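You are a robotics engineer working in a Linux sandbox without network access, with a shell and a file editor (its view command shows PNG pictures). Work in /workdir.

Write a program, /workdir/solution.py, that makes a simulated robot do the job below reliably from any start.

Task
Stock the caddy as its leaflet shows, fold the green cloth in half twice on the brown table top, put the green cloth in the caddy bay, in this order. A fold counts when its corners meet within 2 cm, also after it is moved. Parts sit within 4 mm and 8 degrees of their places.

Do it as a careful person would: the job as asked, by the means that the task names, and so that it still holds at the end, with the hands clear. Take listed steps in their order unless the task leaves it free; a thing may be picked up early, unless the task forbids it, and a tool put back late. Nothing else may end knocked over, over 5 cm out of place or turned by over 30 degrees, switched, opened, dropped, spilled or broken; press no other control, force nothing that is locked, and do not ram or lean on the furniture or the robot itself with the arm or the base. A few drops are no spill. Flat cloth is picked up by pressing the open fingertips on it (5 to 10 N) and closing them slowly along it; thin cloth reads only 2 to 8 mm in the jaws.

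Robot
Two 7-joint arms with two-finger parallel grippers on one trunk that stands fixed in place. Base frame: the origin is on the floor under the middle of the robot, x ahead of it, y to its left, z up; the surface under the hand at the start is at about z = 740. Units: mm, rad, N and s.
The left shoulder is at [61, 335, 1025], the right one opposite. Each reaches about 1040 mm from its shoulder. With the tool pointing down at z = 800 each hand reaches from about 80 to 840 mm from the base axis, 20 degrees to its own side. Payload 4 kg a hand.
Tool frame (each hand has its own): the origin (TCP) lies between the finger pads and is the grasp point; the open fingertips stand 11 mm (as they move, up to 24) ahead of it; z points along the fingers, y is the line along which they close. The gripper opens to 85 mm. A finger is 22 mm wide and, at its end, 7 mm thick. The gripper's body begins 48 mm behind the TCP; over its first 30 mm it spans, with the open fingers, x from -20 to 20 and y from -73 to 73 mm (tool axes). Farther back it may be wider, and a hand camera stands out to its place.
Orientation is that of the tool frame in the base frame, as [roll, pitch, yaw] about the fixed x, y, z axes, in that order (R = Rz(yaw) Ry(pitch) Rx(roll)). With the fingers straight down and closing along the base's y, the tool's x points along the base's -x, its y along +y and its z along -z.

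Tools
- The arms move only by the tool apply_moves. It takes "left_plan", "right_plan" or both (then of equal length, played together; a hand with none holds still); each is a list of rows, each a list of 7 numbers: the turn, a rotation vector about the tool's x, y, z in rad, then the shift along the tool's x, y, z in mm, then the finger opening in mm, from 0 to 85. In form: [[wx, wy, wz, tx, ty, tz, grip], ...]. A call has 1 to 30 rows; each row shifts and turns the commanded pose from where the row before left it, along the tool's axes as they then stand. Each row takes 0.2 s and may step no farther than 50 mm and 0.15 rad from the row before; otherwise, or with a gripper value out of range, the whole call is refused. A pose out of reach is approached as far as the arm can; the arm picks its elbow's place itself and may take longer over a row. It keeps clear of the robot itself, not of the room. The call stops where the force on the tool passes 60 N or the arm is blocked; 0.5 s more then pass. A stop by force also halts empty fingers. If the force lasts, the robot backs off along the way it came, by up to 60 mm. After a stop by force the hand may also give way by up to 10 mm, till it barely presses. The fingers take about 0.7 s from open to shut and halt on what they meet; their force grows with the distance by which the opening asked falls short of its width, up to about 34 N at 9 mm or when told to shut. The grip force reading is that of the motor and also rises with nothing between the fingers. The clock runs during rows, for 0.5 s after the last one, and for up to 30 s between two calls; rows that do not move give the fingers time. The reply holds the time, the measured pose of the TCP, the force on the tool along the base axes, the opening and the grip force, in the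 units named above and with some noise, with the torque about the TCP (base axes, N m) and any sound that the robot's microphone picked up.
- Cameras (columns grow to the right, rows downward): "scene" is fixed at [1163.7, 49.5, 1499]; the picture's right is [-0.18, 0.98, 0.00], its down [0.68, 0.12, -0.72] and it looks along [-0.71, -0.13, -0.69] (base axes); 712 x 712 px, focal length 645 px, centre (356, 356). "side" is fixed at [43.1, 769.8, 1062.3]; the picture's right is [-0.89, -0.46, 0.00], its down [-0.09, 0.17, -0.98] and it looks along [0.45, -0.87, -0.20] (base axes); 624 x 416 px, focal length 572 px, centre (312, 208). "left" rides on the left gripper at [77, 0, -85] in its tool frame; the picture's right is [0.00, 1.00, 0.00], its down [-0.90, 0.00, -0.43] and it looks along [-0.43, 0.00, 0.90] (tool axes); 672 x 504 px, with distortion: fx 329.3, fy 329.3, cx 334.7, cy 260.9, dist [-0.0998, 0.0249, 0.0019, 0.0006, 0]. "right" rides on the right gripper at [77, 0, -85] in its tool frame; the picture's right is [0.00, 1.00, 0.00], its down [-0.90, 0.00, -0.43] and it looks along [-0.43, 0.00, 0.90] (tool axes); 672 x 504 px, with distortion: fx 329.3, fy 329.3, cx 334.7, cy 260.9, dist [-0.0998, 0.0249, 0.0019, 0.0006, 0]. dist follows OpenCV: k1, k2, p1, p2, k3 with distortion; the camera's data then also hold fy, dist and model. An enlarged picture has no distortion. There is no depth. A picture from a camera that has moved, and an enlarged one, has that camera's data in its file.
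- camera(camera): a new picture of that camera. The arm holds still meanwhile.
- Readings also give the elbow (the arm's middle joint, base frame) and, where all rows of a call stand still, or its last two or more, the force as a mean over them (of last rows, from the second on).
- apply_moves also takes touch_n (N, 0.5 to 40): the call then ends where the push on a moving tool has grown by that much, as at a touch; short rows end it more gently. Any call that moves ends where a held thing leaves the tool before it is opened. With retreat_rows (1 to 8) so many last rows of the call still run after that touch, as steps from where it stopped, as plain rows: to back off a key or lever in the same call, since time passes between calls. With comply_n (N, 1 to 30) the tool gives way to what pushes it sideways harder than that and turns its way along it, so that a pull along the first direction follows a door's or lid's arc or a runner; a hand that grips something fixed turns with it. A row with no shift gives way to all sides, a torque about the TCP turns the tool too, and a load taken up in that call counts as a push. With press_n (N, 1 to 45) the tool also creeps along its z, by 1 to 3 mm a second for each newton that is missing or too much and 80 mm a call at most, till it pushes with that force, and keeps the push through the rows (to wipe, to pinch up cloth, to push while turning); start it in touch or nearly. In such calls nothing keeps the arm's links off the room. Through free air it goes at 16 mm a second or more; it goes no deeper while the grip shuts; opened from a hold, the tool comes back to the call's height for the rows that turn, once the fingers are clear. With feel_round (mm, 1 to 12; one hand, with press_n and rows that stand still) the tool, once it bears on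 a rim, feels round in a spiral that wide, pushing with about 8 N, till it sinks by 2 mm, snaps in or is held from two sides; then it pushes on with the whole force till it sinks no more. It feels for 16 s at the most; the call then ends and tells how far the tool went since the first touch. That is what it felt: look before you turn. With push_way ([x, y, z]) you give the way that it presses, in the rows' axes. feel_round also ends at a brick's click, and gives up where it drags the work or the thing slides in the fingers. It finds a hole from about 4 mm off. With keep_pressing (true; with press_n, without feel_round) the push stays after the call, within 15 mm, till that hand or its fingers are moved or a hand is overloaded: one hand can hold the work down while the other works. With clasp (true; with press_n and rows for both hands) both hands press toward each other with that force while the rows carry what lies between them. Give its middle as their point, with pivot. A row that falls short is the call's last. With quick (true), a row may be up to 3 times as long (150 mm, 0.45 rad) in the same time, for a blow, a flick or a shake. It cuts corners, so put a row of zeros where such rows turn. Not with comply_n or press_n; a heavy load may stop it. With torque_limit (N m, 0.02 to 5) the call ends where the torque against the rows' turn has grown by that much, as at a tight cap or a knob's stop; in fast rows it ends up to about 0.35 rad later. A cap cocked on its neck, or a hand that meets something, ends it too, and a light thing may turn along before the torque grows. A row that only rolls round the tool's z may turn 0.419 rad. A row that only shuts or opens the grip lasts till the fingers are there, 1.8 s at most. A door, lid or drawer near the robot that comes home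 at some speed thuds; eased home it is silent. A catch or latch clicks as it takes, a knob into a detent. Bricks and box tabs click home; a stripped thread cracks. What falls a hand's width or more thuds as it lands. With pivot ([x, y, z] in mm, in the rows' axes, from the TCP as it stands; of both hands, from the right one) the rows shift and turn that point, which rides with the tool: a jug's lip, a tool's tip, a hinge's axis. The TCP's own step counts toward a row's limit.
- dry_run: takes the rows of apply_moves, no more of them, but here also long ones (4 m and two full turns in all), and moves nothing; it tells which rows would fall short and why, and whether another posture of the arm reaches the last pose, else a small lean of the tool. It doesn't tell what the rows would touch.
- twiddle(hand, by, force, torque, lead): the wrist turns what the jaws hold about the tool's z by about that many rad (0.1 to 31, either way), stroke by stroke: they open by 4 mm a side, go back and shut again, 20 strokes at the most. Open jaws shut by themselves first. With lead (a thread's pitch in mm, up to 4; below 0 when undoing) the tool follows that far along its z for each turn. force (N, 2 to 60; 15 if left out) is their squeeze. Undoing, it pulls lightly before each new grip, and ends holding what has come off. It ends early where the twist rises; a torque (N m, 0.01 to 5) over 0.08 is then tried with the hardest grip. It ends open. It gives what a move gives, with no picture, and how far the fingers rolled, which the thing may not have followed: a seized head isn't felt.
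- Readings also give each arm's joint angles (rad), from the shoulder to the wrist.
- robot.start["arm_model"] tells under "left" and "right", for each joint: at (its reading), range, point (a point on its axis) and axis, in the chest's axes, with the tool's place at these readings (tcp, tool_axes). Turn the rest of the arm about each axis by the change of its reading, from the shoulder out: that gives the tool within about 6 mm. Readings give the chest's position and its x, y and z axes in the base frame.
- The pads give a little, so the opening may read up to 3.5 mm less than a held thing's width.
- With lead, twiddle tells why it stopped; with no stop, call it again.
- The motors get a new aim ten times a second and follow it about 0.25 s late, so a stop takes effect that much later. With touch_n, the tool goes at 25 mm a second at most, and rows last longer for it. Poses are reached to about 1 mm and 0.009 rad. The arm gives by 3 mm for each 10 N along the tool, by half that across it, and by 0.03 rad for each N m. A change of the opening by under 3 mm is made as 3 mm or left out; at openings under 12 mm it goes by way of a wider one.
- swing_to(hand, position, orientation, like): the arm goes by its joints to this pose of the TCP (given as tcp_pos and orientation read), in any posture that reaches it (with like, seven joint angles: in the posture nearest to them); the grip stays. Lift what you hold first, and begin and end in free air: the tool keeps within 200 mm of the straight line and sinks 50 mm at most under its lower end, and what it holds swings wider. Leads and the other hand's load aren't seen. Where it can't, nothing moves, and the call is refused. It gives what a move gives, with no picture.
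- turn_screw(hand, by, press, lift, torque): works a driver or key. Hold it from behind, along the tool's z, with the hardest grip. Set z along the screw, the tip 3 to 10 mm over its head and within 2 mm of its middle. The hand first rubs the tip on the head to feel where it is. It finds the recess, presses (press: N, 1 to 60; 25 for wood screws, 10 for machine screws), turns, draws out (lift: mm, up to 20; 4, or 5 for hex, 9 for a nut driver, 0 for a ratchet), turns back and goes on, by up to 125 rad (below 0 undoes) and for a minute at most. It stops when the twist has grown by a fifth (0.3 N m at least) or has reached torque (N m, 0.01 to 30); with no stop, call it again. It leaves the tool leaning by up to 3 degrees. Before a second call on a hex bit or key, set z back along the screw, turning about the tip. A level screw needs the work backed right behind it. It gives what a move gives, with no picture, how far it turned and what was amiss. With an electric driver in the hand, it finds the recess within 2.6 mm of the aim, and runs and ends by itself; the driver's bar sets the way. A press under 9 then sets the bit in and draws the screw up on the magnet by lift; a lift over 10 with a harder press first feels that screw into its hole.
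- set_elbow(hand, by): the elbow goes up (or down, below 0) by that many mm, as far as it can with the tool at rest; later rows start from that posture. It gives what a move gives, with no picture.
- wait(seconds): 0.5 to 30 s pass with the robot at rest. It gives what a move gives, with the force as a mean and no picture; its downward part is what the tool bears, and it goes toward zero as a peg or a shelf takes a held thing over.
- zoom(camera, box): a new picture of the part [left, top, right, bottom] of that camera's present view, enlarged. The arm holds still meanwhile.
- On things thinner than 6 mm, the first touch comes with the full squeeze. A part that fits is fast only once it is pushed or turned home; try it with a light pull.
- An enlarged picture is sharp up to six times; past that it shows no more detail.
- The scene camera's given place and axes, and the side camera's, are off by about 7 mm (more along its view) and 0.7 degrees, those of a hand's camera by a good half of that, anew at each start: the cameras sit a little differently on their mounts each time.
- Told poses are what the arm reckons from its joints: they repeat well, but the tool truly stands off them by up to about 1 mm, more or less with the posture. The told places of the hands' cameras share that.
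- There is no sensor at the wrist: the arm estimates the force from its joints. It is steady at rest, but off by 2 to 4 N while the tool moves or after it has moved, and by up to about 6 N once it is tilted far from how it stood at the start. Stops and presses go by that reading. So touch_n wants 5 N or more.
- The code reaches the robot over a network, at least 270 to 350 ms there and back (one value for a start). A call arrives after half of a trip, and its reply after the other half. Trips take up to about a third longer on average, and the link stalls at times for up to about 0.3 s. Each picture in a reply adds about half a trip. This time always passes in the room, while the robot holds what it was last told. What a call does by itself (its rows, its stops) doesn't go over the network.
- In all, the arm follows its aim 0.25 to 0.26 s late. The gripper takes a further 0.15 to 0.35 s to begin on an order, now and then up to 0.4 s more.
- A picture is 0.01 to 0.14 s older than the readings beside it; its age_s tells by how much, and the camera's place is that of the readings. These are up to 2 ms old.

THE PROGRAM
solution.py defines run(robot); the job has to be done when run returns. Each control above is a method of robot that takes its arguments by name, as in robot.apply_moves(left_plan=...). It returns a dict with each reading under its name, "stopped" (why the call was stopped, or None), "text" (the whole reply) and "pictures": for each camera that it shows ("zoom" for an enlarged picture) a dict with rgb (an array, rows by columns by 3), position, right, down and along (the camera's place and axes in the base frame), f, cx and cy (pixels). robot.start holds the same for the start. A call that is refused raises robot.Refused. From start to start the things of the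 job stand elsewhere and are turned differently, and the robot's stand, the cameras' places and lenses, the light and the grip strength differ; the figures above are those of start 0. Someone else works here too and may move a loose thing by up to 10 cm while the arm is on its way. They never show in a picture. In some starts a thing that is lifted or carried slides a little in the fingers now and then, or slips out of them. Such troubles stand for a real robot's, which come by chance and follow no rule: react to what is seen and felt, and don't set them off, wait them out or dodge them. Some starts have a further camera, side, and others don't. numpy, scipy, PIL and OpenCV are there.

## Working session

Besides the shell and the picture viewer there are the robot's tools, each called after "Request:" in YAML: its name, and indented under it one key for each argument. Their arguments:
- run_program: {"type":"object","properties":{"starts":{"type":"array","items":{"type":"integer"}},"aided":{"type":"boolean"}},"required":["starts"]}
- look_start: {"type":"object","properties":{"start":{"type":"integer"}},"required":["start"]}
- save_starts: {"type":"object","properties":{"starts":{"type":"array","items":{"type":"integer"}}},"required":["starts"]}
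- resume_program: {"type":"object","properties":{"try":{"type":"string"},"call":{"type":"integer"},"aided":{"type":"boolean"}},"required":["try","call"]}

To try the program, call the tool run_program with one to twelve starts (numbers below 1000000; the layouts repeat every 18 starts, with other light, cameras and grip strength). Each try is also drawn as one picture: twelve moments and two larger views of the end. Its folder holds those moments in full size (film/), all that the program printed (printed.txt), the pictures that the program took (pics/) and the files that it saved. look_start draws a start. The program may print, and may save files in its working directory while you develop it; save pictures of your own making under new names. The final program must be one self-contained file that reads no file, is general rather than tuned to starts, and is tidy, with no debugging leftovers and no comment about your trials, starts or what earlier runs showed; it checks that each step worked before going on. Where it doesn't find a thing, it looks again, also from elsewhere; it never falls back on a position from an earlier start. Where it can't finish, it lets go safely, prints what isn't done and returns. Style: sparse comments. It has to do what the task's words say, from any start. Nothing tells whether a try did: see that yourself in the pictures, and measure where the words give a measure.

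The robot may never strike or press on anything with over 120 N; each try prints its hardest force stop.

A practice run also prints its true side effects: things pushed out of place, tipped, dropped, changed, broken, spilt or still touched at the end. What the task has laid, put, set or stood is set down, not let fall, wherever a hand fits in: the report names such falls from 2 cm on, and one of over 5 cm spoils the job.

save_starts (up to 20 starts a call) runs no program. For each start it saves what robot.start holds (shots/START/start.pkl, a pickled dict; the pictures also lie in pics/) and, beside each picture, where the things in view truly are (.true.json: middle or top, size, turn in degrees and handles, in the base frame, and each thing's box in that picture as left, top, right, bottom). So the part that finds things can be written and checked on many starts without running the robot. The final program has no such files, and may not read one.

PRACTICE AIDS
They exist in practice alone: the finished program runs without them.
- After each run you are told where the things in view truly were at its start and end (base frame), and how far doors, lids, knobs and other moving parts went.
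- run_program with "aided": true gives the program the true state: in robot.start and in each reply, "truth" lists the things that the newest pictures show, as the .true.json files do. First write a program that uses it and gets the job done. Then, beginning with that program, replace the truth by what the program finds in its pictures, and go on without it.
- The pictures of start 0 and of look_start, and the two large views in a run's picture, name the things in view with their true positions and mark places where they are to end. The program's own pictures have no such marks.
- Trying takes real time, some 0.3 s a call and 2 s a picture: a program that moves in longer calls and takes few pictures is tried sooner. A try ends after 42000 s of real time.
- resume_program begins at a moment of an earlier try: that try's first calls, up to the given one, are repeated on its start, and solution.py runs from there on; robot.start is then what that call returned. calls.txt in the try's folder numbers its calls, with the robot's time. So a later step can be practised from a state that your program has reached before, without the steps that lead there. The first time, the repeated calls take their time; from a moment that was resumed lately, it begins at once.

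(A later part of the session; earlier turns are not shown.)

```bash
cd /workdir; sed -n 520,1010p solution.py
```

```text
def spot_cloth(views):
    """The middle of the green that the pictures show on the table, or None."""
    cells = grid((280, -600), (1000, 750), 4, TABLE)
    green = sum(v.sample(cells, v.tone('green')) * v.shows(cells) for v in views) > 0.5
    patch = cells[largest(cv2.morphologyEx(green.astype(np.uint8), cv2.MORPH_CLOSE, disc(2))) > 0]
    return patch.mean(0) if len(patch) > 300 else None


class Sheet:
    """The cloth's outline in one picture, laid on the height z: a point for each square millimetre."""

    def __init__(self, view, around, z=TABLE + 1.5, span=380):
        cells = grid(around - span, around + span, 1, z)
        shown = view.shows(cells)
        green = (view.sample(cells, view.tone('green')) > 0.5) & shown
        green = largest(cv2.morphologyEx(cv2.morphologyEx(green.astype(np.uint8), cv2.MORPH_CLOSE, disc(5)),
                                         cv2.MORPH_OPEN, disc(2)))
        if green.sum() < 3000:
            raise Mishap('the cloth is not in view')
        # A pale stripe may run along the edge; it is less red than the table.
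        red, near = view.sample(cells, view.hues[0]), cv2.dilate(green, disc(6)) > 0
        table = np.percentile(red[(cv2.dilate(green, disc(14)) > 0) & ~near & shown], 70)
        pale = (red < table - 0.17) & (view.sample(cells, view.hues[1]) < 0.05) & near & shown
        self.view, self.cells, self.mask = view, cells, largest(pale | (green > 0))
        self.points = cells[self.mask > 0]
        self.centre, self.area = self.points.mean(0), len(self.points)

    def edge(self, origin, way):
        """Where the line from the origin along `way` leaves the cloth."""
        offsets = self.points - origin
        along = (offsets @ way)[abs(offsets @ np.cross(Z, way)) < 8]
        if len(along) < 200:
            raise Mishap('the cloth lies oddly')
        return origin + way * (np.sort(along)[-48:].mean() + 1.5)

    def unmoved(self, view, near, radius):
        """Whether a later picture shows the outline still in its place round that point."""
        close = (np.linalg.norm((self.cells - near)[..., :2], axis=-1) < radius) & view.shows(self.cells)
        green = view.sample(self.cells, view.tone('green'))
        inner, outer = (change(self.mask, disc(8)) != change(self.mask, disc(20)) for change in (cv2.erode, cv2.dilate))
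        return green[inner & close].sum() > 0.8 * (inner & close).sum() > 400 and green[outer & close].mean() < 0.1

    def turn(self):
        """The direction of the sides that run most nearly away from the robot."""
        return wrap(np.radians(cv2.minAreaRect(self.points[:, :2].astype(np.float32))[2]), np.pi / 2)

    def corners(self, turn):
        """Near right, far right, far left and near left; NaN for one that is hidden."""
        found = []
        for way in (heading(turn + np.pi / 4 * k) for k in (-3, -1, 1, 3)):
            corner = self.points[np.argpartition(self.points @ way, -100)[-100:]].mean(0) + 6 * way
            found.append(corner if self.view.shows(corner + 9 * ring(8)).all() else np.full(3, np.nan))
        return np.array(found)


def sound_corners(corners):
    """The flat cloth's corners, with one that is hidden or rucked up rebuilt from the rest. None if they don't fit."""
    sides = np.roll(corners, -1, 0) - corners
    misfit = np.nan_to_num(abs(np.linalg.norm(sides, axis=1) - np.tile(CLOTH, 2)), nan=99)
    if np.all(misfit < 9):
        return corners
    loose = [k for k in range(4) if misfit[k - 3] < 9 and misfit[k - 2] < 9]
    if not loose:
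        return None
    k, corners = min(loose, key=lambda k: abs(sides[k - 3] @ sides[k - 2])), corners.copy()
    corners[k] = corners[k - 1] + corners[k - 3] - corners[k - 2]
    return corners


def calibrate_on_cloth(sheets, mount):
    """Sets the camera's `mount` so that its pictures of the flat cloth agree. Gives the corners, or None."""
    turn = sheets[0].turn()
    rays = [s.view.local(s.corners(turn)) for s in sheets]

    def lifted(x):
        seen = np.array([s.view.lift(r, TABLE + 1.5, x) for s, r in zip(sheets, rays)])
        return seen, np.nansum(seen, 0) / np.where(np.isfinite(seen).any(0), np.isfinite(seen).sum(0), np.nan)

    def misses(x):
        seen, corners = lifted(x)
        sides = np.linalg.norm(corners - np.roll(corners, -1, 0), axis=1) - np.tile(CLOTH, 2)
        return np.nan_to_num(np.r_[(seen - corners)[..., :2].ravel(), sides, x / MOUNT_SPREAD * 0.7])

    x = least_squares(misses, mount, loss='soft_l1', x_scale=MOUNT_SPREAD).x
    fit = least_squares(misses, x, loss='cauchy', x_scale=MOUNT_SPREAD)
    seen, corners = lifted(fit.x)
    if (np.linalg.norm(seen - corners, axis=-1) < 3).sum() < 8:
        return None
    mount[:] = fit.x
    return sound_corners(corners)


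def front_edge(views, cloth):
    """The table's edge between the cloth and the robot, a line that all views show: a point on it, and its normal."""
    best = (0, None, None)
    for turn in np.arange(-0.12, 0.121, 0.006):
        cells = at(cloth, 0) + grid((-380, -200), (-100, 200), 1, TABLE)[:, ::5] @ rotation(turn * Z).T
        scores = []
        for view in views:
            shades, shown = view.sample(cells, view.shades), view.shows(cells)
            brown = (view.sample(cells, view.hues[0]) > 0.08)[4:] & shown[4:] & shown[:-4]
            change = np.minimum(np.linalg.norm(shades[4:] - shades[:-4], axis=-1), 20)
            scores.append((change * brown).mean(1))
        score = np.prod(scores, 0)
        k = np.argmax(score)
        if score[k] > best[0]:
            near = slice(max(k - 4, 0), k + 5)
            best = (score[k], np.average(cells[2:-2, 40][near], 0, score[near]), heading(turn))
    return best[1:] if best[0] > 5 ** len(views) else None


# ---------------------------------------------------------------- the arms

DOWN = np.diag([-1.0, 1.0, -1.0])
LEVEL = np.zeros(3)
CRUISE = 895.0


def attitude(yaw, lean=LEVEL):
    """Tool axes: fingers down, turned by yaw, then tipped so that the hand's body leans along `lean` (rad)."""
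    return rotation(np.cross(Z, lean)) @ rotation(yaw * Z) @ DOWN


def yaw_and_lean(axes):
    flat = at(-axes[:, 2], 0)
    lean = flat / max(np.linalg.norm(flat), 1e-9) * np.arctan2(np.linalg.norm(flat), -axes[2, 2])
    return angle_of((rotation(-np.cross(Z, lean)) @ axes @ DOWN)[:, 0]), lean


class Arm:
    """One arm. A pose is [x, y, z, yaw, lean (3), grip]; waypoints are dicts that change some of it."""
    WRIST, NEAREST, REACH = 310.0, 270.0, 716.0

    def __init__(self, rig, name):
        self.rig, self.name = rig, name
        self.model = rig.robot.start['arm_model'][name]
        self.chest = np.array(rig.reading['chest position'], float)
        self.shoulder = self.joints(self.model['at'])[2][1] + self.chest
        self.home = np.array([380, np.sign(self.shoulder[1]) * 480, 1020])
        self.mount, self.grip = np.zeros(6), 85.0

    def read(self, key):
        return np.array(self.rig.reading[f'{self.name}_{key}'], float)

    @property
    def position(self):
        return self.read('tcp_pos')

    @property
    def axes(self):
        return Rotation.from_euler('xyz', self.read('orientation')).as_matrix()

    @property
    def width(self):
        return float(self.read('grip_width'))

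    def to_wrist(self, position, lean=LEVEL):
        return position - self.WRIST * attitude(0, lean)[:, 2] - self.shoulder

    def roll(self, position, yaw, lean=LEVEL):
        """The yaw counted from the arm's own plane. The last joint cannot pass 0."""
        return (yaw - angle_of(self.to_wrist(position, lean))) % (2 * np.pi)

    def reaches(self, position, yaw, lean=LEVEL):
        return (self.NEAREST < np.linalg.norm(self.to_wrist(position, lean)) < self.REACH
                and 0.5 < self.roll(position, yaw, lean) < 2 * np.pi - 0.5)

    def pulled_in(self, position, lean=LEVEL):
        """The nearest place at this height that is well within reach."""
        wrist = self.to_wrist(position, lean)
        room = np.sqrt((self.REACH - 10) ** 2 - wrist[2] ** 2)
        return position - unit(at(wrist, 0)) * max(0, np.hypot(*wrist[:2]) - room)

    def pose(self):
        yaw, lean = yaw_and_lean(self.axes)
        return self.changed(np.r_[self.position, yaw, lean, self.grip], dict(yaw=yaw))

    def changed(self, pose, waypoint):
        """A `yaw` is reached the way round that the last joint allows, `axes` the shortest way."""
        yaw, lean, grip = waypoint.get('yaw', pose[3]), waypoint.get('lean', pose[4:7]), waypoint.get('grip', pose[7])
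        if 'axes' in waypoint:
            yaw, lean = yaw_and_lean(waypoint['axes'])
        position = np.array(waypoint.get('to', pose[:3]), float) + waypoint.get('by', 0)
        if 'tip' in waypoint:
            position = waypoint['tip'] - attitude(yaw, lean)[:, 2] * tip_reach(grip)
        position[2] = waypoint.get('z', position[2])
        if 'yaw' in waypoint:
            return np.r_[position, angle_of(self.to_wrist(position, lean)) + self.roll(position, yaw, lean), lean, grip]
        return np.r_[position, pose[3] + wrap(yaw - pose[3]), lean, grip]

    def go(self, *waypoints, **options):
        return self.rig.go({self: waypoints}, **options)

    def joints(self, angles):
        """Tool place and axes, and the joints' points and axes, from the chest."""
        turn, shift, points, axes = np.eye(3), np.zeros(3), [], []
        for point, axis, change in zip(self.model['point'], self.model['axis'], np.subtract(angles, self.model['at'])):
            point, axis = np.array(point), unit(np.array(axis))
            points.append(turn @ point + shift)
            axes.append(turn @ axis)
            step = rotation(axis * change)
            shift, turn = turn @ (point - step @ point) + shift, turn @ step
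        return (turn @ self.model['tcp'] + shift, turn @ np.array(self.model['tool_axes']).T,
                np.array(points), np.array(axes))

    def swing(self, position):
        """Goes there with the elbow straight up, the posture that `roll` and `reaches` reckon with."""
        goal = attitude(np.pi + np.sign(self.read('joint angles')[6]) * np.pi / 2)
        angles = np.array([np.sign(self.model['axis'][0][2]) * angle_of(self.to_wrist(position)), 0.7, 0, 1.4, 0, 1, 0])
        for _ in range(80):
            tcp, tool, points, axes = self.joints(angles)
            miss = np.r_[(position - self.chest - tcp) / 300, Rotation.from_matrix(goal @ tool.T).as_rotvec()]
            jacobian = np.r_[np.cross(axes, tcp - points).T / 300, axes.T] * [1, 1, 0, 1, 1, 1, 1]
            step = jacobian.T @ np.linalg.solve(jacobian @ jacobian.T + 1e-3 * np.eye(6), miss)
            angles += step / max(1, abs(step).max() / 0.4)
        self.rig.call('swing_to', hand=self.name, position=position.tolist(), like=wrap(angles).tolist(),
                      orientation=Rotation.from_matrix(goal).as_euler('xyz').tolist())

    def look(self, masked=True):
        picture = self.rig.robot.camera(camera=self.name)['pictures'][self.name]
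        return View(picture, self.mount, self.width if masked else None)

    def vantage(self, target, yaw, height):
        """Where the TCP goes for the camera to see the target from that high, clear of the fingers."""
        return self.pulled_in(at(target, TABLE + height - 85) + heading(yaw) * (77 - 0.2 * height))

    def fly(self, position, yaw, lean=LEVEL, **more):
        """Goes there over everything that stands on the table."""
        here, height = self.pose(), max(position[2], CRUISE)
        self.go(dict(to=self.pulled_in(at(here, max(here[2], CRUISE)), here[4:7])),
                dict(to=self.pulled_in(at(position, height), lean), yaw=yaw, lean=lean, **more), dict(to=position))

    def look_at(self, target, yaw, height):
        position = self.vantage(target, yaw, height)
        roll = self.roll(position, yaw)
        self.fly(position, yaw + np.clip(roll, 0.55, 2 * np.pi - 0.55) - roll)
        return self.look()

    def park(self):
        self.fly(self.home, np.pi, grip=85)

    def withdraw(self):
        """Lowers what the hand still holds until it is borne, lets go, backs off and parks."""
        if self.width > self.grip + 1.2 and self.position[2] > 800:
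            self.go(dict(z=TABLE + 30), touch_n=8, step=10)
        if self.position[2] < CRUISE:
            lean = self.pose()[4:7]
            self.rig.play({self: [[0] * 6 + [min(self.width + 25, 85)]] * 4})
            with suppress(Mishap):
                self.go(dict(by=-40 * self.axes[:, 2], lean=0.8 * lean), dict(by=60 * Z, lean=0.6 * lean), step=20)
        if np.linalg.norm(self.position - self.home) > 20:
            self.park()


class Rig:
    def __init__(self, robot):
        self.robot, self.reading = robot, robot.start
        self.left, self.right = Arm(self, 'left'), Arm(self, 'right')

    def start_views(self):
        mounts = {arm.name: arm.mount for arm in (self.left, self.right)}
        return [View(picture, mounts.get(name), 85 if name in mounts else None)
                for name, picture in self.robot.start['pictures'].items()]

    def fixed_views(self):
        """New pictures of the cameras that stand in the room."""
        return [View(self.robot.camera(camera=name)['pictures'][name])
                for name in self.robot.start['pictures'] if name not in HANDS]

    def withdraw(self):
        self.left.withdraw()
        self.right.withdraw()

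    def call(self, control, **arguments):
        try:
            self.reading = getattr(self.robot, control)(**arguments)
        except self.robot.Refused as refusal:
            raise Failed(f'{control} was refused: {refusal}') from None
        return self.reading['stopped']

    def play(self, plans, **options):
        for arm, rows in plans.items():
            arm.grip = rows[-1][6]
        return self.call('apply_moves', **{f'{arm.name}_plan': np.array(rows, float).tolist()
                                           for arm, rows in plans.items()}, **options)

    def go(self, paths, step=45, turn=0.14, rest=0, **options):
        """Moves the arms together through their waypoints. With touch_n, tells whether a touch ended it."""
        poses = {arm: [arm.pose()] for arm in paths}
        for waypoints in zip(*paths.values()):
            legs = {arm: (poses[arm][-1], arm.changed(poses[arm][-1], w)) for arm, w in zip(paths, waypoints)}
            count = int(max(max(np.linalg.norm((b - a)[:3]) / step, np.linalg.norm((b - a)[3:7]) / turn)
                            for a, b in legs.values())) + 1
            for arm, (a, b) in legs.items():
                poses[arm] += [np.r_[p[:7], b[7]] for p in np.linspace(a, b, count + 1)[1:]]
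        rows = {}
        for arm, path in poses.items():
            path += path[-1:] * rest
            frames = [attitude(p[3], p[4:7]) for p in path]
            rows[arm] = [[*Rotation.from_matrix(f.T @ g).as_rotvec(), *f.T @ (q - p)[:3], q[7]]
                         for p, q, f, g in zip(path, path[1:], frames, frames[1:])]
        for first in range(0, len(path) - 1, 30):
            stopped = self.play({arm: rows[arm][first:first + 30] for arm in rows}, **options)
            if stopped and 'touch_n' in options:
                return True
            if stopped:
                raise Mishap(f'a move was stopped: {stopped}')
            for arm, path in poses.items():
                goal = path[min(first + 30, len(path) - 1)]
                turned = Rotation.from_matrix(arm.axes.T @ attitude(goal[3], goal[4:7])).magnitude()
                if np.linalg.norm(arm.position - goal[:3]) > 15 or turned > 0.1:
                    raise Mishap(f'the {arm.name} hand fell short of a pose')
        return False


# ---------------------------------------------------------------- stocking

def hand_points(grip):
    """Points on the outside of the fingers, the gripper and its camera, in the tool frame."""
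    tip, half = tip_reach(grip), grip / 2
    finger = [(11, half + 8, tip), (11, half + 11, tip - 18), (12, half + 16, tip - 35), (16, half + 27, tip - 48),
              (20, 63 + grip / 8, -52)]
    side = [*np.linspace(finger[:-1], finger[1:], 4)[1:].reshape(-1, 3), finger[0], (11, half, tip),
            (20, 63 + grip / 8, -80), (20, 30, -48)]
    points = [np.multiply(p, (x, y, 1)) for p in side for x in (-1, 0, 1) for y in (-1, 1)]
    points += [(*p[:2], z) for p in 45 * ring(12) for z in (-80, -120)]
    points += [(x, y, -72) for x in (45, 65, 95) for y in (-46, -23, 0, 23, 46)]
    return np.array(points, float)


def clearance(points, posts):
    """Least distance of the points from upright cylinders (place, radius, top)."""
    return min([np.maximum(np.hypot(*(points[:, :2] - place[:2]).T) - radius, points[:, 2] - top).min()
                for place, radius, top in posts] + [99.0])


def upright_tilt(axis):
    """How far the hand leans, away from its camera, when a part with this axis in the tool frame is upright."""
    return np.arctan2(axis[0], -axis[2])


def resting_tilt(axis):
    """The tilt at which the hand sets such a part down: upright if it can lean that far, else lying."""
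    if abs(axis[1]) > 0.7:
        return 0.0
    tilt = upright_tilt(axis)
    return tilt if abs(tilt) < 0.7 else wrap(tilt + np.pi / 2, np.pi)


class Stocking:
    """Finds the caddy and the parts and seats them, with the right hand. `held` is (foot, axis) in the tool frame."""
    LEEWAY = 18  # Room under a carried part: enough if it slides in the fingers, little to fall if it slips out.

    def __init__(self, rig):
        self.rig, self.arm, self.parts = rig, rig.right, leaflet_parts()
        self.caddy, self.held, self.span, self.misses = None, None, 0, 0

    def views_round(self, place):
        turns = (-1, 0, 1) if self.arm.pose()[3] < np.pi else (1, 0, -1)
        return [self.arm.look_at(place - 35 * k * Y, np.pi + k * np.pi / 2, 400) for k in turns]

    def survey(self):
        """Finds the caddy and the parts beside it, and sets the hand camera's mount by the caddy."""
        arm, views = self.arm, self.rig.start_views()
        self.rig.left.swing(self.rig.left.home)
        older = [view for view in views if view.mount is arm.mount]
        guess = spot_caddy(older) or spot_caddy(views)
        arm.swing(arm.vantage(guess.centre if guess else arm.position, np.pi, 400))
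        for attempt in range(4):
            views = self.views_round((guess.centre if guess else at((560, -300 + 150 * attempt), 0)) + 95 * Y)
            guess = spot_caddy(views)
            self.caddy = guess and fit_caddy(guess, views + older, (14, 8, 4, 3), arm.mount)
            if self.caddy:
                self.spot_parts(views)
                for part in self.parts:
                    if part.foot is None:
                        self.find(part)
                return
            arm.mount[:], older = 0, []
            guess = guess or spot_caddy(self.rig.fixed_views())
        raise Failed('the caddy was not found')

    def refit(self, views, guess=None):
        """Sharpens the caddy's place; tells whether the pictures show it where it was, or where guessed."""
        covers = [part.body(part.foot, part.axis, 3) for part in self.parts if part.foot is not None]
        caddy = fit_caddy(guess or self.caddy, views, (14, 8, 4, 3) if guess else (5, 3, 2), covers=covers)
        if caddy:
            self.caddy = caddy
            for part in self.parts:
                part.foot = caddy.point(*part.seat) if part.seated else part.foot
        return caddy is not None

    def follow(self, views):
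        """As refit, but also takes up a caddy that was moved."""
        return self.refit(views) or self.refit(views, spot_caddy(views))

    def find_caddy(self):
        for offset in (0, 150 * Y, -150 * Y):
            views = self.views_round(self.caddy.centre + offset)
            if self.refit(views, spot_caddy(views)):
                return
        raise Failed('the caddy was not found again')

    def spot_parts(self, views):
        """Notes where the pictures show the parts that are still loose; gives those."""
        poses = {part: spot_part(views, part, self.caddy) for part in self.parts if not part.seated}
        for part, pose in poses.items():
            part.foot, part.axis = pose or (part.foot, part.axis)
        return [part for part, pose in poses.items() if pose]

    def find(self, part):
        """Looks for the part where it was last seen, and then over the rest of the table."""
        places = [self.caddy.centre + offset for offset in (150 * Y, 0, 330 * Y, -200 * Y)]
        for place in places if part.foot is None else [part.foot, *places]:
            views = self.views_round(place)
            if not self.follow(views):
                self.find_caddy()
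            if part in self.spot_parts(views):
                return
        raise Failed(f'the {part.name} was not found')

    def posts(self, but):
        """What stands on the table and on the caddy."""
        posts = [(self.caddy.point(*Caddy.PEG, 0), 8, Caddy.PEG_TOP)]
        for part in self.parts:
            if part is not but and part.foot is not None:
                top = part.body(part.foot, part.axis)[:, 2].max()
                posts += [(part.foot + k * part.height * part.axis, part.radius, top) for k in (0, 0.5, 1)]
        return posts

    def room(self, part, position, yaw, lean, grip):
        """How much room the hand has in this pose."""
        points = position + hand_points(grip) @ attitude(yaw, lean).T
        own, outside = self.caddy.own(points), self.caddy.outside(points)
        inside = np.min([own[:, 0] - Caddy.BAY[0], Caddy.BAY[1] - own[:, 0], Caddy.BAY[2] - abs(own[:, 1])], 0)
        above = 2 * (own[:, 2] - np.where(own[:, 0] < Caddy.BAY[0] - 8, Caddy.BLOCK, Caddy.RIM))
        # The leaflet may stand right behind a far part, leaning back.
        behind = max(part.body(part.foot, part.axis, 8)[:, 0].max(), self.caddy.centre[0] + Caddy.HALF[0] + 20)
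        return min(clearance(points, self.posts(part)), np.max([outside, inside, above], 0).min(),
                   (behind + 0.4 * (points[:, 2] - TABLE) - points[:, 0]).min())

    def ready(self, part):
        """Whether the part stands so that it can go straight to its seat."""
        return part.axis[2] >= 0.999 and not self.caddy.raised(part.foot)

    def grasps(self, part):
        """Ways to take the part: the TCP's place, the yaw, the tilt and the span between the jaws."""
        across = 2 * part.radius
        if part.standing:
            tip = part.foot + part.hold * part.axis
            for yaw, tilt in product(np.arange(24) * np.pi / 12, np.arange(-4, 5) * 0.15):
                yield tip + Z * (tip_reach(across) * np.cos(tilt) + 11 * abs(tilt)), yaw, tilt, across
            return
        quarters, shifts = (range(4), (0, -1, 1)) if part.axis[2] < 0.25 else ((0, 2), (0, 1, 1.6))
        ways = list(product(quarters, np.arange(-2, 3) * 0.25, shifts))
        # To stand a lying part up the hand leans far over its top, and there is room for that only toward the right.
        for quarter, tilt, shift in ways + [(0, 0.95, 0)] * bool(part.axis[1] < -0.8):
            yaw, span = angle_of(part.axis) + quarter * np.pi / 2, part.height if quarter % 2 else across
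            along = attitude(yaw, tilt * heading(yaw))[:, 2]
            aside = 4 * heading(yaw) if quarter % 2 else 9 * part.axis
            tip = part.foot + part.axis * part.height / 2 + 8 * along + shift * aside
            tip[2] = max(tip[2], part.body(part.foot, part.axis)[:, 2].min() + 5 + 11 * np.sin(abs(tilt)))
            yield tip - tip_reach(span) * along, yaw, tilt, span

    def seat_poses(self, part, held, height):
        """The hand's poses at the seat (room, place, yaw, lean) that it also reaches this much higher."""
        for yaw in self.caddy.pose[2] + np.arange(0, 2 * np.pi, np.pi / 8):
            lean = upright_tilt(held[1]) * heading(yaw)
            position = self.caddy.point(*part.seat) - attitude(yaw, lean) @ held[0]
            if self.arm.reaches(position + height * Z, yaw, lean) and self.arm.reaches(position, yaw, lean):
                yield self.room(part, position, yaw, lean, 2 * part.radius + 14), position, yaw, lean

    def best_grasp(self, part):
        """The one with most room, or None. The hand leans only as far as the reach asks, or to stand the part up."""
        options, at_seat = [], {}
        for position, yaw, tilt, span in self.grasps(part):
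            lean = tilt * heading(yaw)
            held = np.array([part.foot - position, part.axis]) @ attitude(yaw, lean)
            if self.arm.reaches(position + 60 * Z, yaw, lean) and -0.65 < resting_tilt(held[1]) < 0.9:
                room = self.room(part, position, yaw, lean, min(span + 18, 85))
                stands = -held[1][2] > 0.78 and room > 4
                turn = abs(self.arm.roll(position, yaw, lean) - np.pi)
                merit = min(room, 20) + 40 * stands - 25 * abs(tilt) - 12 * (span == part.height) - turn
                if self.ready(part):
                    if tilt not in at_seat:
                        at_seat[tilt] = max([pose[0] for pose in self.seat_poses(part, held, 100)], default=-9)
                    merit += 5 * min(at_seat[tilt], 6)
                options += [(merit, position, yaw, tilt, span)] * bool(room > 3)
        return max(options, key=lambda o: o[0])[1:] if options else None

    def nudge(self, part):
```

```bash
cd /workdir; sed -n 1010,1569p solution.py
```

```text
    def nudge(self, part):
        """Draws the part away from the caddy's walls with the shut fingertips on top of it."""
        arm, caddy, middle = self.arm, self.caddy, part.foot + 0.45 * part.height * part.axis
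        own, top = caddy.own(middle)[:2], middle[2] + (0.55 * part.height if part.standing else part.radius)
        high = part.body(part.foot, part.axis)[:, 2].max() + 25 - top
        out = own - np.clip(own, np.negative(Caddy.HALF), Caddy.HALF)
        way = unit(caddy.axes[:, :2] @ out if out.any() else at(caddy.bay - middle, 0))
        goal = at(middle, top + tip_reach(0))
        yaws = [yaw for yaw in angle_of(way) + np.arange(4) * np.pi / 2 if arm.reaches(goal + 65 * Z, yaw)]
        if not yaws:
            raise Failed(f'the {part.name} is out of reach')
        yaw = max(yaws, key=lambda a: min(self.room(part, goal, a, LEVEL, 0), 6) + 9 * abs(heading(a) @ way))
        arm.fly(goal + high * Z, yaw, grip=0)
        arm.go(dict(to=goal - 8 * Z), touch_n=6, step=3)
        arm.go(dict(by=22 * way), dict(by=40 * Z), step=5)

    def seat_yaw(self, part):
        """The yaw with most room at the part's seat."""
        options = []
        for room, position, yaw, lean in self.seat_poses(part, self.held, 80):
            inward = -heading(yaw) @ unit(self.caddy.centre - at(position, 0))
            options.append((min(room, 18) + 3 * inward - abs(self.arm.roll(position, yaw, lean) - np.pi), yaw))
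        if not options:
            raise Mishap(f'the seat of the {part.name} is out of reach')
        return max(options)[1]

    def measure(self, view, part, reaches):
        """Sharpens the part's place; tells whether the picture shows it there."""
        mark = part.foot + part.mark_middle * part.axis

        def placing(x):
            axis = rotation(x[2] * Z) @ part.axis
            return mark + at(x, 0) - part.mark_middle * axis, axis

        swing = 0.01 if part.shows_axis else 1e-4
        foot, axis, agree = fit_part([view], part, placing, np.array([2, 2, swing]) * reaches[0], reaches)
        if agree > 0.3:
            part.foot, part.axis = foot, axis
        # A lying part may hide most of its mark behind its body.
        return agree > 0.3 and evidence(view, part, foot, axis) > (0.3 if part.standing else 0.1)

    def pick(self, part, position, yaw, tilt, span):
        arm, self.span = self.arm, span
        lean, middle = tilt * heading(yaw), part.height / 2
        offset = position - part.foot - middle * part.axis
        above = Z * (part.body(part.foot, part.axis)[:, 2].max() + 18 + tip_reach(self.span) - position[2])
        arm.fly(arm.pulled_in(at(position, CRUISE), lean), yaw, lean, grip=min(self.span + 18, 85))
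        view, seat = arm.look(), self.caddy.point(*part.seat)
        if self.follow([view]) and dist(self.caddy.point(*part.seat), seat) > 8:
            raise Mishap('the caddy is not where it was')
        for close in (False, True):
            if not self.measure(arm.look() if close else view, part, (4, 2.5, 1.5) if close else (9, 5, 2.5)):
                raise Mishap(f'the {part.name} is not where it was')
            position = part.foot + middle * part.axis + offset
            arm.go(dict(to=position + above))
        if arm.go(dict(to=position + above - 10 * Z), dict(to=position), touch_n=12):
            raise Mishap(f'the hand met something on its way to the {part.name}')
        arm.go(dict(grip=self.span - 7), rest=2)
        self.check_held(part)
        view = arm.look()
        self.measure(view, part, (3, 2, 1.5))
        self.note_held(view, part)

    def holding(self):
        return -4.5 < self.arm.width - self.span < 4

    def check_held(self, part):
        if not self.holding():
            raise Mishap(f'the {part.name} is not in the jaws')

    def note_held(self, view, part):
        self.held = (part.foot - self.arm.position) @ self.arm.axes, part.axis @ self.arm.axes
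        part.in_camera = view.local(part.foot), part.axis @ view.pose()[1]

    def in_hand(self, view, part):
        """Notes how the part now sits in the jaws: as before, unless the picture clearly shows that it slid."""
        self.check_held(part)
        (eye, axes), grasp, across = view.pose(), self.arm.position, self.arm.axes[:, 1]
        foot, axis = eye + axes @ part.in_camera[0], axes @ part.in_camera[1]

        def fit(sunk, tipped):
            def placing(x):
                turn = rotation((tipped + x[2]) * part.shows_axis * across)
                return grasp + turn @ (foot - grasp) - (sunk + x[0]) * Z + x[1] * np.cross(across, Z), turn @ axis
            return fit_part([view], part, placing, np.array([4, 3, 0.05]), (3, 2, 1.5))

        now = first = fit(0, 0)
        for tips in ([0], np.arange(-3, 4) * 0.1)[:1 + part.shows_axis]:
            if now[2] < 0.7:
                best = max((fit(sunk, tipped) for sunk in range(0, 21, 3) for tipped in tips),
                           key=lambda f: f[2] - np.linalg.norm(f[0] - foot) / 200)
                now = best if best[2] > now[2] + 0.15 else now
        if first[2] < 0.5 and now[2] <= 0.7:
            self.held = self.held[0] - 12 * Z @ self.arm.axes, self.held[1]
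            raise Mishap(f'the {part.name} has slid far and must be gripped anew')
        part.foot, part.axis = now[:2] if now[2] > 0.7 and np.linalg.norm(now[0] - foot) > 2 else (foot, axis)
        self.note_held(view, part)

    def ground(self, part, points):
        """The least height at which to pass each of these places."""
        heights = np.where(self.caddy.outside(points) < 12, Caddy.RIM + self.LEEWAY, TABLE + 9)
        for place, radius, top in self.posts(part):
            near = np.linalg.norm((points - place)[..., :2], axis=-1) < radius + 11
            heights = np.maximum(heights, (top + self.LEEWAY) * near)
        return heights

    def carry(self, part, foot, yaw, tilt):
        """Takes the held part's foot to that place by the lowest way: straight, or round by the bay."""
        arm, lean = self.arm, tilt * heading(yaw)
        start = arm.pose()
        end = arm.changed(start, dict(to=foot - attitude(yaw, lean) @ self.held[0], yaw=yaw, lean=lean))
        core = np.linspace(self.held[0], self.held[0] + part.height * self.held[1], 5)
        points, shares = np.r_[hand_points(self.span), part.body(*self.held), core], np.linspace(0, 1, 41)[:, None]

        def route(bow, turned):
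            poses = start + (end - start) * np.where(np.arange(8) < 3, shares, np.minimum(shares / turned, 1))
            poses[:, :3] += bow * np.sin(np.pi * shares ** 1.5) * self.caddy.axes[:, 0]
            way = np.array([at(p, 0) + points @ attitude(p[3], p[4:7]).T for p in poses])
            poses[:, 2] = maximum_filter1d((self.ground(part, way) - way[..., 2]).max(1), 9)
            return poses[::4]

        def cost(poses):
            legs = np.diff(poses, axis=0)
            rows = np.maximum(np.linalg.norm(legs[:, :3], axis=1) / 35, np.linalg.norm(legs[:, 3:7], axis=1) / 0.14)
            reached = all(arm.reaches(p[:3], p[3], p[4:7]) for p in poses[1:-1])
            return not reached, rows @ (poses[1:, 2] - TABLE - np.linalg.norm(self.held[0]) + 10) ** 2

        poses = min((route(*way) for way in product((0, 40, 80, 120, 160), (0.5, 1))), key=cost)
        arm.go(*[dict(to=p[:3], yaw=p[3], lean=p[4:7]) for p in (*poses, end)], step=35)

    def line_up(self, part):
        """Brings the part over its seat, until a picture shows both as they were thought to be."""
        confirmed = False
        for _ in range(5):
            held, above = self.held, self.caddy.point(*part.seat[:2], max(part.entry, Caddy.RIM) + self.LEEWAY)
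            self.carry(part, above, self.seat_yaw(part), upright_tilt(held[1]))
            view = self.arm.look()
            self.in_hand(view, part)
            if not (self.follow([view]) or confirmed):
                self.find_caddy()
                confirmed = dist(self.caddy.point(*part.seat), above) < 2
            elif (dist(self.caddy.point(*part.seat), above) < 6 and np.linalg.norm(self.held[0] - held[0]) < 4
                  and abs(upright_tilt(self.held[1]) - upright_tilt(held[1])) < 0.07):
                return
        raise Mishap(f'the {part.name} could not be lined up with its seat')

    def insert(self, part):
        arm, seat = self.arm, self.caddy.point(*part.seat)
        goal, depth = seat - arm.axes @ self.held[0], part.entry - seat[2]
        arm.go(dict(to=goal + Z * (depth + 5)))
        self.check_held(part)
        touched = arm.go(dict(to=goal + Z * (depth + 3)), dict(to=goal), touch_n=8, step=4)
        self.check_held(part)
        if touched and arm.position[2] - goal[2] > 5:
            self.rig.play({arm: [[0] * 6 + [arm.grip]] * 3}, press_n=10, feel_round=3,
                          push_way=(-Z @ arm.axes).tolist())
        return arm.position[2] - goal[2] < min(depth - 4, 12)

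    def release(self, part):
        part.foot, part.axis = self.arm.position + self.arm.axes @ self.held[0], self.arm.axes @ self.held[1]
        self.held = None
        self.arm.go(dict(grip=min(self.span + 12, 85)))
        self.arm.go(dict(by=Z * (part.height - part.hold + 25)))

    def set_in_bay(self, part):
        """Sets the held part down in the bay: upright if it can be, else lying with its top toward the right."""
        middle, tilt = self.caddy.bay, resting_tilt(self.held[1])
        axes = {yaw: attitude(yaw, tilt * heading(yaw)) @ self.held[1] for yaw in np.pi * np.linspace(1.5, 0.5, 5)}
        yaw = min(axes, key=lambda a: (not self.arm.reaches(middle + 90 * Z, a, tilt * heading(a)),
                                       round(2 * axes[a][1])))
        foot = middle - at(part.height / 2 * axes[yaw], part.body(np.zeros(3), axes[yaw])[:, 2].min())
        self.carry(part, foot + 40 * Z, yaw, tilt)
        self.arm.go(dict(by=-20 * Z))
        self.arm.go(dict(by=-24 * Z), touch_n=7, step=4)
        self.release(part)

    def sits(self, view, part):
        self.refit([view])
        seat = self.caddy.point(*part.seat)
        foot, _, agree = fit_part([view], part, lambda x: (seat + x, Z), np.array([4, 4, 0.7]), (3, 2, 1.5))
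        return agree > 0.4 and dist(foot, seat) < 4 and -9 < foot[2] - seat[2] < 6

    def advance(self, part):
        """One round with the part: seats it, or first stands it in the bay if it fell. Tells whether it then sits."""
        if part.axis[2] > 0.9 and dist(part.foot + part.mark_middle * part.axis, self.caddy.point(*part.seat)) < 10:
            if self.sits(self.arm.look_at(part.foot, self.caddy.pose[2] + np.pi, 240), part):
                return True
        grasp = self.best_grasp(part)
        self.misses += 1
        if grasp is None or self.misses % 3 == 0:
            self.nudge(part)
            return False
        self.pick(part, *grasp)
        self.misses = 0
        if not self.ready(part):
            self.set_in_bay(part)
            return False
        for _ in range(3):
            self.line_up(part)
            if self.insert(part):
                self.release(part)
                return self.sits(self.arm.look(), part)
        raise Mishap(f'the {part.name} does not go into its seat')

    def let_go(self, part):
        """Frees the hand after a mishap; a part that it still holds is set down first."""
        if self.held is not None and self.holding():
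            self.set_in_bay(part)
        self.held = None
        self.arm.go(dict(grip=min(self.span + 18, 85)))

    def stock(self, part):
        for attempt in range(20):
            try:
                if attempt or part.foot is None:
                    self.let_go(part)
                    self.find(part)
                if self.advance(part):
                    part.seated, part.foot, part.axis = True, self.caddy.point(*part.seat), Z
                    return
            except Mishap:
                continue
        self.let_go(part)
        raise Failed(f'the {part.name} could not be seated')


# ---------------------------------------------------------------- folding

def edgewise(turn, pitch, skew, roll=0):
    """Axes of a hand that points along `turn` and down by `pitch`, with one finger over the other."""
    return (rotation(turn * Z) @ rotation(pitch * Y) @ rotation(-roll * X) @ rotation(skew * Z)
            @ rotation(-np.pi / 2 * Y) @ attitude(-np.pi / 2))


class Folding:
    """Folds the cloth with its free edges toward the table's front edge, where a finger gets under all layers.

    `away` and `left` are the table's axes; `origin` lies on the front edge, in line with the caddy's left side."""
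    SLANT, INSET = 0.17, 40
    # The second fold: share of the way, height, the left hand's lean and the right hand's roll.
    ARC = ((0.05, 27, -0.05, 0.25), (0.225, 82, 0, 0.9), (0.425, 118, 0, 1.5), (0.575, 118, 0.24, 2),
           (0.8, 75, 0.48, 2.6), (0.96, 27, 0.6, 3), (1, 14, 0.6, np.pi))

    def __init__(self, rig, stocking):
        self.rig, self.stocking = rig, stocking
        self.origin, self.away, self.left, self.turn, self.place = None, X, Y, 0.0, None

    def point(self, away, left, z):
        return at(self.origin + away * self.away + left * self.left, z)

    def own(self, points):
        return (points - self.origin) @ rotation(self.turn * Z)

    def note_edge(self, point, normal):
        self.away, self.left, self.turn = normal, np.cross(Z, normal), angle_of(normal)
        corners = [self.stocking.caddy.point(*np.multiply(Caddy.HALF, s), 0) for s in product((-1, 1), repeat=2)]
        self.origin = at(point, 0) + self.left * max((corner - point) @ self.left for corner in corners)

    def find(self, height):
        """Brings the left camera over the cloth and gives its picture."""
        arm = self.rig.left
        places = [at((600, y), TABLE) for y in (150, 400, -100)]
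        if self.place is None:
            self.place = spot_cloth(self.rig.fixed_views())
        if arm.grip < 85:
            arm.go(dict(grip=85))
        for _ in range(6):
            place = places[0] if self.place is None else self.place
            view = arm.look_at(place, self.turn + np.pi, height)
            self.place = spot_cloth([view])
            if self.place is None:
                places.append(places.pop(0))
            elif dist(self.place, place) < 45:
                return view
        raise Failed('the cloth was not found')

    def survey(self):
        """Pictures of the flat cloth from three sides set the left camera's mount. Gives a Sheet and the corners."""
        arm, view = self.rig.left, self.find(470)
        sheet = Sheet(view, self.place)
        views = [arm.look_at(sheet.centre, sheet.turn() + k * np.pi / 2, 470) for k in (1, 3)]
        corners = calibrate_on_cloth([sheet] + [Sheet(v, self.place) for v in views], arm.mount)
        edge = front_edge([view, *views], self.place)
        if corners is None or edge is None:
            raise Mishap("the flat cloth and the table's edge could not be measured")
< truncated lines 286-299 >
... of the cloth; after a mishap it lets go and begins it again."""
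        for left_over in reversed(range(tries)):
            try:
                return step(left_over)
            except Mishap:
                if not left_over:
                    raise
                self.rig.withdraw()

    def pinch(self, arms, opening, force, still=None):
        """Presses the open fingertips on the cloth and closes them along it; the finger toward `still` stays put."""
        self.rig.play({arm: [[0] * 6 + [opening]] * 3 for arm in arms}, press_n=force)
        widths = [*np.linspace(opening, 12, int((opening - 12) / 6) + 2), 0]
        plans = {}
        for arm in arms:
            side = 0 if still is None else np.sign(arm.axes[:, 1] @ still)
            plans[arm] = [[0, 0, 0, 0, side * (a - b) / 2, tip_reach(a) - tip_reach(b) - 0.01, b]
                          for a, b in zip(widths, widths[1:])] + [[0] * 7] * 3
        self.rig.play(plans, press_n=force)
        self.rig.play({arm: [[0, 0, 0, 0, 0, -force, 0]] for arm in arms})

    def check_held(self, arms):
        if min(arm.width for arm in arms) < 1.2:
            raise Mishap('the cloth is not in the jaws')

    def slide(self, start, turn, end, end_turn, layers):
        """Presses the left hand's open fingertips on the cloth and slides it over the table."""
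        arm = self.rig.left
        arm.fly(at(start, 830), turn + np.pi, grip=85)
        arm.go(dict(tip=at(start, 760)), dict(tip=at(start, TABLE + layers + 0.5)), step=20)
        self.rig.play({arm: [[0] * 6 + [85]] * 3}, press_n=5)
        arm.go(dict(to=at(end, arm.position[2]), yaw=end_turn + np.pi), step=6, turn=0.03, rest=2, press_n=5)
        self.rig.play({arm: [[0, 0, 0, 0, 0, -8, 85]]})
        arm.go(dict(by=60 * Z), step=20)

    def bring_near(self):
        """Draws the flat cloth toward the robot if it lies far out, which also pulls out rucks. Gives the survey."""
        sheet, corners = self.survey()
        spot = (2 * corners[0] + corners[3]) / 3 + 35 * self.away
        room = self.own(spot)[0] - 60
        if room < 25 or self.rig.right.reaches(at(corners[:2].mean(0) + 40 * self.left, 800), -np.pi / 2):
            return sheet, corners
        self.slide(spot, self.turn, spot - room * self.away, self.turn, 1)
        self.place = self.place - room * self.away
        return self.survey()

    def take_middle(self, _):
        """Both hands pinch the middle line. Gives their poses for laying it down, and where the strip will lie."""
        rig, left, right = self.rig, self.rig.left, self.rig.right
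        sheet, corners = self.bring_near()
        across, sides = unit(corners[2:].mean(0) - corners[:2].mean(0)), {left: 1, right: -1}
        middle = corners.mean(0)
        grips = {arm: sheet.edge(middle, s * across) - 32 * s * across for arm, s in sides.items()}
        # Where a ruck shortens the middle line, the hands part and draw it taut.
        crease, half = self.point(137, 250 - 137 * self.SLANT, 0), max(dist(*grips.values()) / 2, CLOTH[1] / 2 - 31.5)
        turn = self.turn - self.SLANT
        inward, along = heading(turn), heading(turn + np.pi / 2)
        out = next((out for out in np.arange(0, 0.6, 0.1)
                    if right.reaches(at(grips[right], 800), -np.pi / 2, -out * across)
                    and right.reaches(at(crease - half * along, 800), -np.pi / 2, 0.25 * inward - out * along)), 0.6)
        outs = {left: 0, right: out}
        for arm in sides:
            lean = -outs[arm] * across
            arm.fly(arm.pulled_in(at(grips[arm], 860) + 100 * lean, lean), angle_of(-across), lean, grip=40)
        if not all(sheet.unmoved(arm.look(), grips[arm], 170) for arm in sides):
            raise Mishap('the cloth is not where it was')
        rig.go({arm: [dict(tip=at(grips[arm], z + 11 * outs[arm])) for z in (770, 745)] for arm in sides})
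        self.pinch(sides, 40, 7)
        self.check_held(sides)
        rig.go({arm: [dict(by=28 * Z)] for arm in sides}, step=25)
        self.check_held(sides)
        path = ((215, 900), (215, 890), (170, 868), (135, 852), (66, 793), (0, 744))
        return {arm: [dict(tip=at(crease - short * inward + s * (half - 11 * outs[arm]) * along, z),
                           yaw=turn - np.pi / 2, lean=0.25 * inward - outs[arm] * along) for short, z in path]
                for arm, s in sides.items()}, crease - 76 * inward

    def first_fold(self):
        """Lifts the middle line till the halves hang together, and lays them down, drawing away from the robot."""
        rig = self.rig
        rig.right.park()
        paths, self.place = self.retried(self.take_middle)
        rig.go(paths, step=20)
        rig.go({arm: [dict(grip=25)] for arm in paths})
        inward = heading(self.turn - self.SLANT)
        rig.go({arm: [dict(by=35 * Z + 12 * inward), dict(by=60 * Z - 25 * inward)] for arm in paths}, step=35)
        rig.right.park()
        self.measure(2)

    def bring_out(self, layers, inset, slant, least, most):
        """Slides the folded cloth till its near edge stands out over the table's by `least` to `most`.

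        This is measured `inset` from its left end (below 0: from its right). Gives the outline, corners and point."""
        for _ in range(6):
            sheet, corners = self.measure(layers)
            askew = wrap(sheet.turn() - self.turn + slant, np.pi / 2)
            turn = self.turn - slant + askew
            inward, along = heading(turn), heading(turn + np.pi / 2)
            point = sheet.edge(corners[3 if inset > 0 else 0] + 40 * inward - inset * along, -inward)
            overhang = -self.own(point)[0]
            if least < overhang < most and abs(askew) < 0.13:
                return sheet, corners, point
            lever = max(46, overhang + 20) * inward - np.sign(inset) * 41 * along
            shift = (overhang - (least + most) / 2) * self.away
            self.slide(point + lever, turn, point + shift + rotation(-askew * Z) @ lever, turn - askew, layers)
            self.place = self.place + shift
        raise Failed("the cloth could not be slid over the table's edge")

    def clamp(self, sheet, point, turn, skew):
        """The right hand scoops up the edge that stands out here and shuts on it.

        Gives the fingertips' place, and the hand's picture of that edge from before."""
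        arm, side = self.rig.right, self.own(point)[1]
        axes = edgewise(turn, 0.45, skew)
        tip = self.point(-1.5 - 11 * abs(axes[:, 0] @ self.away), side, 745.5)

        def lower_finger(back, z, pitch, grip):
            up = rotation(turn * Z) @ rotation(pitch * Y) @ Z
            return dict(tip=at(tip - back * self.away, z) + grip / 2 * up, axes=edgewise(turn, pitch, skew), grip=grip)

        arm.fly(arm.pulled_in(at(tip - 30 * self.away, CRUISE + 30)), turn - np.pi / 2, grip=85)
        view = arm.look()
        if not sheet.unmoved(view, point, 110):
            raise Mishap('the cloth is not where it was')
        arm.go(lower_finger(50, 765, 0.85, 85), lower_finger(43, 704, 0.58, 85))
        arm.go(lower_finger(8, 704, 0.45, 85), step=12)
        # The finger keeps off the table's lip until it has risen past it.
        arm.go(lower_finger(7, 714, 0.45, 85), lower_finger(3, 720, 0.45, 85),
               *[lower_finger(2, 743 - 0.45 * max(grip - 30, 0), 0.45, grip) for grip in range(78, 11, -6)],
               dict(tip=tip, grip=0), rest=5)
        self.check_held([arm])
        return tip, view

    def take_end(self, _):
        """The right hand clamps the strip's two right corners, the left pinches that end.

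        Gives the strip's corners, and the hands' way across for given corners of its left end."""
        left, right, inset = self.rig.left, self.rig.right, 41
        sheet, corners, point = self.bring_out(2, -24, self.SLANT, 12, 38)
        across = unit(corners[2] - corners[1])
        inward = np.cross(across, Z)
        turn, skew = angle_of(inward), -0.42 if corners[3][1] < 230 else -0.55
        crease = sheet.edge(corners[0] + 60 * across + 20 * inward, inward)
        held = sheet.edge(crease - 20 * inward + 100 * across, -across) + inset * across
        start = held - (inset + 21) / 2 * across
        left.fly(at(start + 40 * inward + 240 * across, 930), turn + np.pi, grip=inset + 21)
        tip, view = self.clamp(sheet, point, turn, skew)
        # The right corners droop over the table's edge, so their place is reckoned from the crease and the sides.
        close, inner = Sheet(view, self.place, TABLE + 4), corners[1] - 80 * inward + 40 * across
        end = np.mean([close.edge(inner + k * inward, -across) for k in range(-30, 31, 15)], 0)
        corner = (close.edge(inner, inward) @ inward - 150) * inward + ((end + corners[3]) @ across / 2 - 186) * across
        left.go(dict(to=at(start, 830)), dict(tip=at(start, 749), lean=-0.04 * across))
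        self.pinch([left], inset + 21, 10, across)
        self.check_held([left, right])
        self.place = corners[3] + 76 * inward - 91 * across

        def paths(far, near):
            swing = rotation(angle_of(far - near) * Z - angle_of(corners[2] - corners[3]) * Z)
            # The pinch has gathered some of the cloth, which comes out again as it is let go.
            mirrored = [p - corner - 2 * ((p - corner) @ across) * across + extra
                        for p, extra in ((held, 24.5 * across), (tip, -0.3 * across - inward))]
            shifts = [near + swing @ offset - p for p, offset in zip((held, tip), mirrored)]
            return {left: [dict(tip=at(held + share * shifts[0], 743 + z), lean=lean * across)
                           for share, z, lean, _ in self.ARC],
                    right: [dict(tip=at(tip + share * shifts[1], 745 + 1.12 * z),
                                 axes=edgewise(turn, 0.45 + 0.2 * np.sin(roll), skew, roll))
                            for share, z, _, roll in self.ARC]}

        return corners, paths

    def second_fold(self):
        """Turns the strip's right end over onto its left end."""
        rig, left, right = self.rig, self.rig.left, self.rig.right
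        corners, paths = self.retried(self.take_end)
        turn, side = angle_of(corners[2] - corners[1]) - np.pi / 2, corners[2:]
        across = heading(turn + np.pi / 2)
        rig.go({arm: path[:4] for arm, path in paths(*side).items()}, step=20)
        # Pinching and lifting drag the lower half along a little: aim at where it lies now.
        seen = Sheet(left.look(masked=False), side.mean(0), TABLE + 4, 125).corners(self.turn)[2:]
        if abs(dist(*seen) - dist(*side)) < 8 and dist(seen[1], side[1]) < 60:
            side = seen
        rig.go({arm: path[4:] for arm, path in paths(*side).items()}, step=20)
        left.go(dict(grip=20))
        left.go(dict(by=35 * across + 15 * Z), dict(by=10 * across + 100 * Z), step=15)
        right.go(dict(grip=16, by=2 * Z), rest=2)
        right.go(dict(by=10 * across - 32 * heading(turn) + 12 * Z), step=10)
        up = self.point(-10, 70 - self.origin[1], 880)
        right.go(dict(by=60 * Z),
                 *[dict(tip=up, axes=edgewise(turn, 1.35 - 0.17 * k, 0, 0.7 * k)) for k in (3, 2, 1, 0)])
        right.park()
        self.measure(4)

    def take_pile(self, left_over):
        """The right hand clamps all four layers near the corners. Gives the fingertips' place and the hand's skew."""
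        arm, more = self.rig.right, 3 * (left_over < 3)
        sheet, _, point = self.bring_out(4, self.INSET, 0, 22 + more, 32 + more)
        self.rig.left.park()
        skew = np.arcsin(max(point[1] - 170, self.stocking.caddy.bay[0] - self.INSET - 570, 0) / 334)
        tip, _ = self.clamp(sheet, point, self.turn, skew)
        # Four layers read about 4 mm, a little less in a harder grip.
        if left_over and not 4.5 - arm.read('finger_force') / 40 < arm.width < 7.5:
            raise Mishap('the four layers are not flat in the jaws')
        return tip, skew

    def stow(self):
        """Lets the pile hang from its free edges, turns it along the bay, and draws it in over the right wall."""
        arm, length, high = self.rig.right, 127, 252 - 0.75 * self.INSET
        tip, skew = self.retried(self.take_pile)
        side = self.own(tip)[1]

        def hold(tip, tilt, turn):
            return dict(tip=tip, axes=edgewise(turn, np.pi / 2 - tilt, skew))

        def over_bay(left, z, tilt, share):
            caddy = self.stocking.caddy
            along = wrap(caddy.pose[2], np.pi)
            place = caddy.bay + rotation(along * Z) @ [share * (81 - self.INSET), left, z]
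            return hold(place, tilt, along - np.pi / 2)

        arm.go(*[hold(self.point(0.9 * length * (1 - np.cos(a)), side, 746 + (length + 5) * np.sin(a)),
                      min(1.65 - a, 1.1), self.turn) for a in np.linspace(0.2, 1.5, 6)], step=20)
        start, entry = self.point(0.85 * length, side, Caddy.FLOOR + high), over_bay(170, high, 0.1, 0.3)
        arm.go(hold(start + 0.1 * (entry['tip'] - start), 0.1, self.turn), step=20, rest=3)
        arm.go(entry, step=25, turn=0.1, rest=3)
        arm.go(over_bay(-122, high, 0.1, -0.3), step=25, rest=3)
        self.check_held([arm])
        self.stocking.follow([arm.look()])
        # Drawn in on a diagonal, the pile spreads to its full width.
        path = ((-122, high, 0.1, -0.3), (-122, 160, 0.1, -0.3), (-90, 125, 0.25, -0.3), (-50, 95, 0.45, -0.2),
                (0, 63, 0.55, 0.2), (50, 32, 0.55, 0.75), (length - 84, 14, 0.55, 1.25))
        arm.go(*[over_bay(*p) for p in path], step=15)
        arm.go(dict(grip=22), rest=2)
        arm.go(dict(by=-35 * arm.axes[:, 2]), dict(by=10 * Y + 70 * Z), step=12)
        arm.go(dict(grip=85))
        self.check_stowed()

    def check_stowed(self):
        caddy = self.stocking.caddy
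        sheet = Sheet(self.rig.right.look_at(caddy.bay, np.pi, 320), caddy.bay, Caddy.FLOOR + 8)
        own = caddy.own(sheet.points) - caddy.own(caddy.bay)
        inside = (abs(own[:, :2]) < np.add([(Caddy.BAY[1] - Caddy.BAY[0]) / 2, Caddy.BAY[2]], 5)).all(1).mean()
        if inside < 0.95 or not 0.7 < 4 * sheet.area / CLOTH.prod() < 1.25:
            raise Failed('the cloth does not lie neatly in the bay')


def run(robot):
    rig = Rig(robot)
    stocking = Stocking(rig)
    folding = Folding(rig, stocking)
    steps = {'find the caddy': stocking.survey,
             **{f'seat the {part.name}': partial(stocking.stock, part) for part in stocking.parts},
             'fold the cloth once': folding.first_fold, 'fold it again': folding.second_fold,
             'lay it in the bay': folding.stow}
    for number, step in enumerate(steps.values()):
        try:
            step()
        except Exception as failure:
            print(f'Stopped, because {failure}. Not done: {", ".join(list(steps)[number:])}.')
            break
    try:
        rig.withdraw()
    except Failed as failure:
        print(f'The hands could not be parked, because {failure}.')
```

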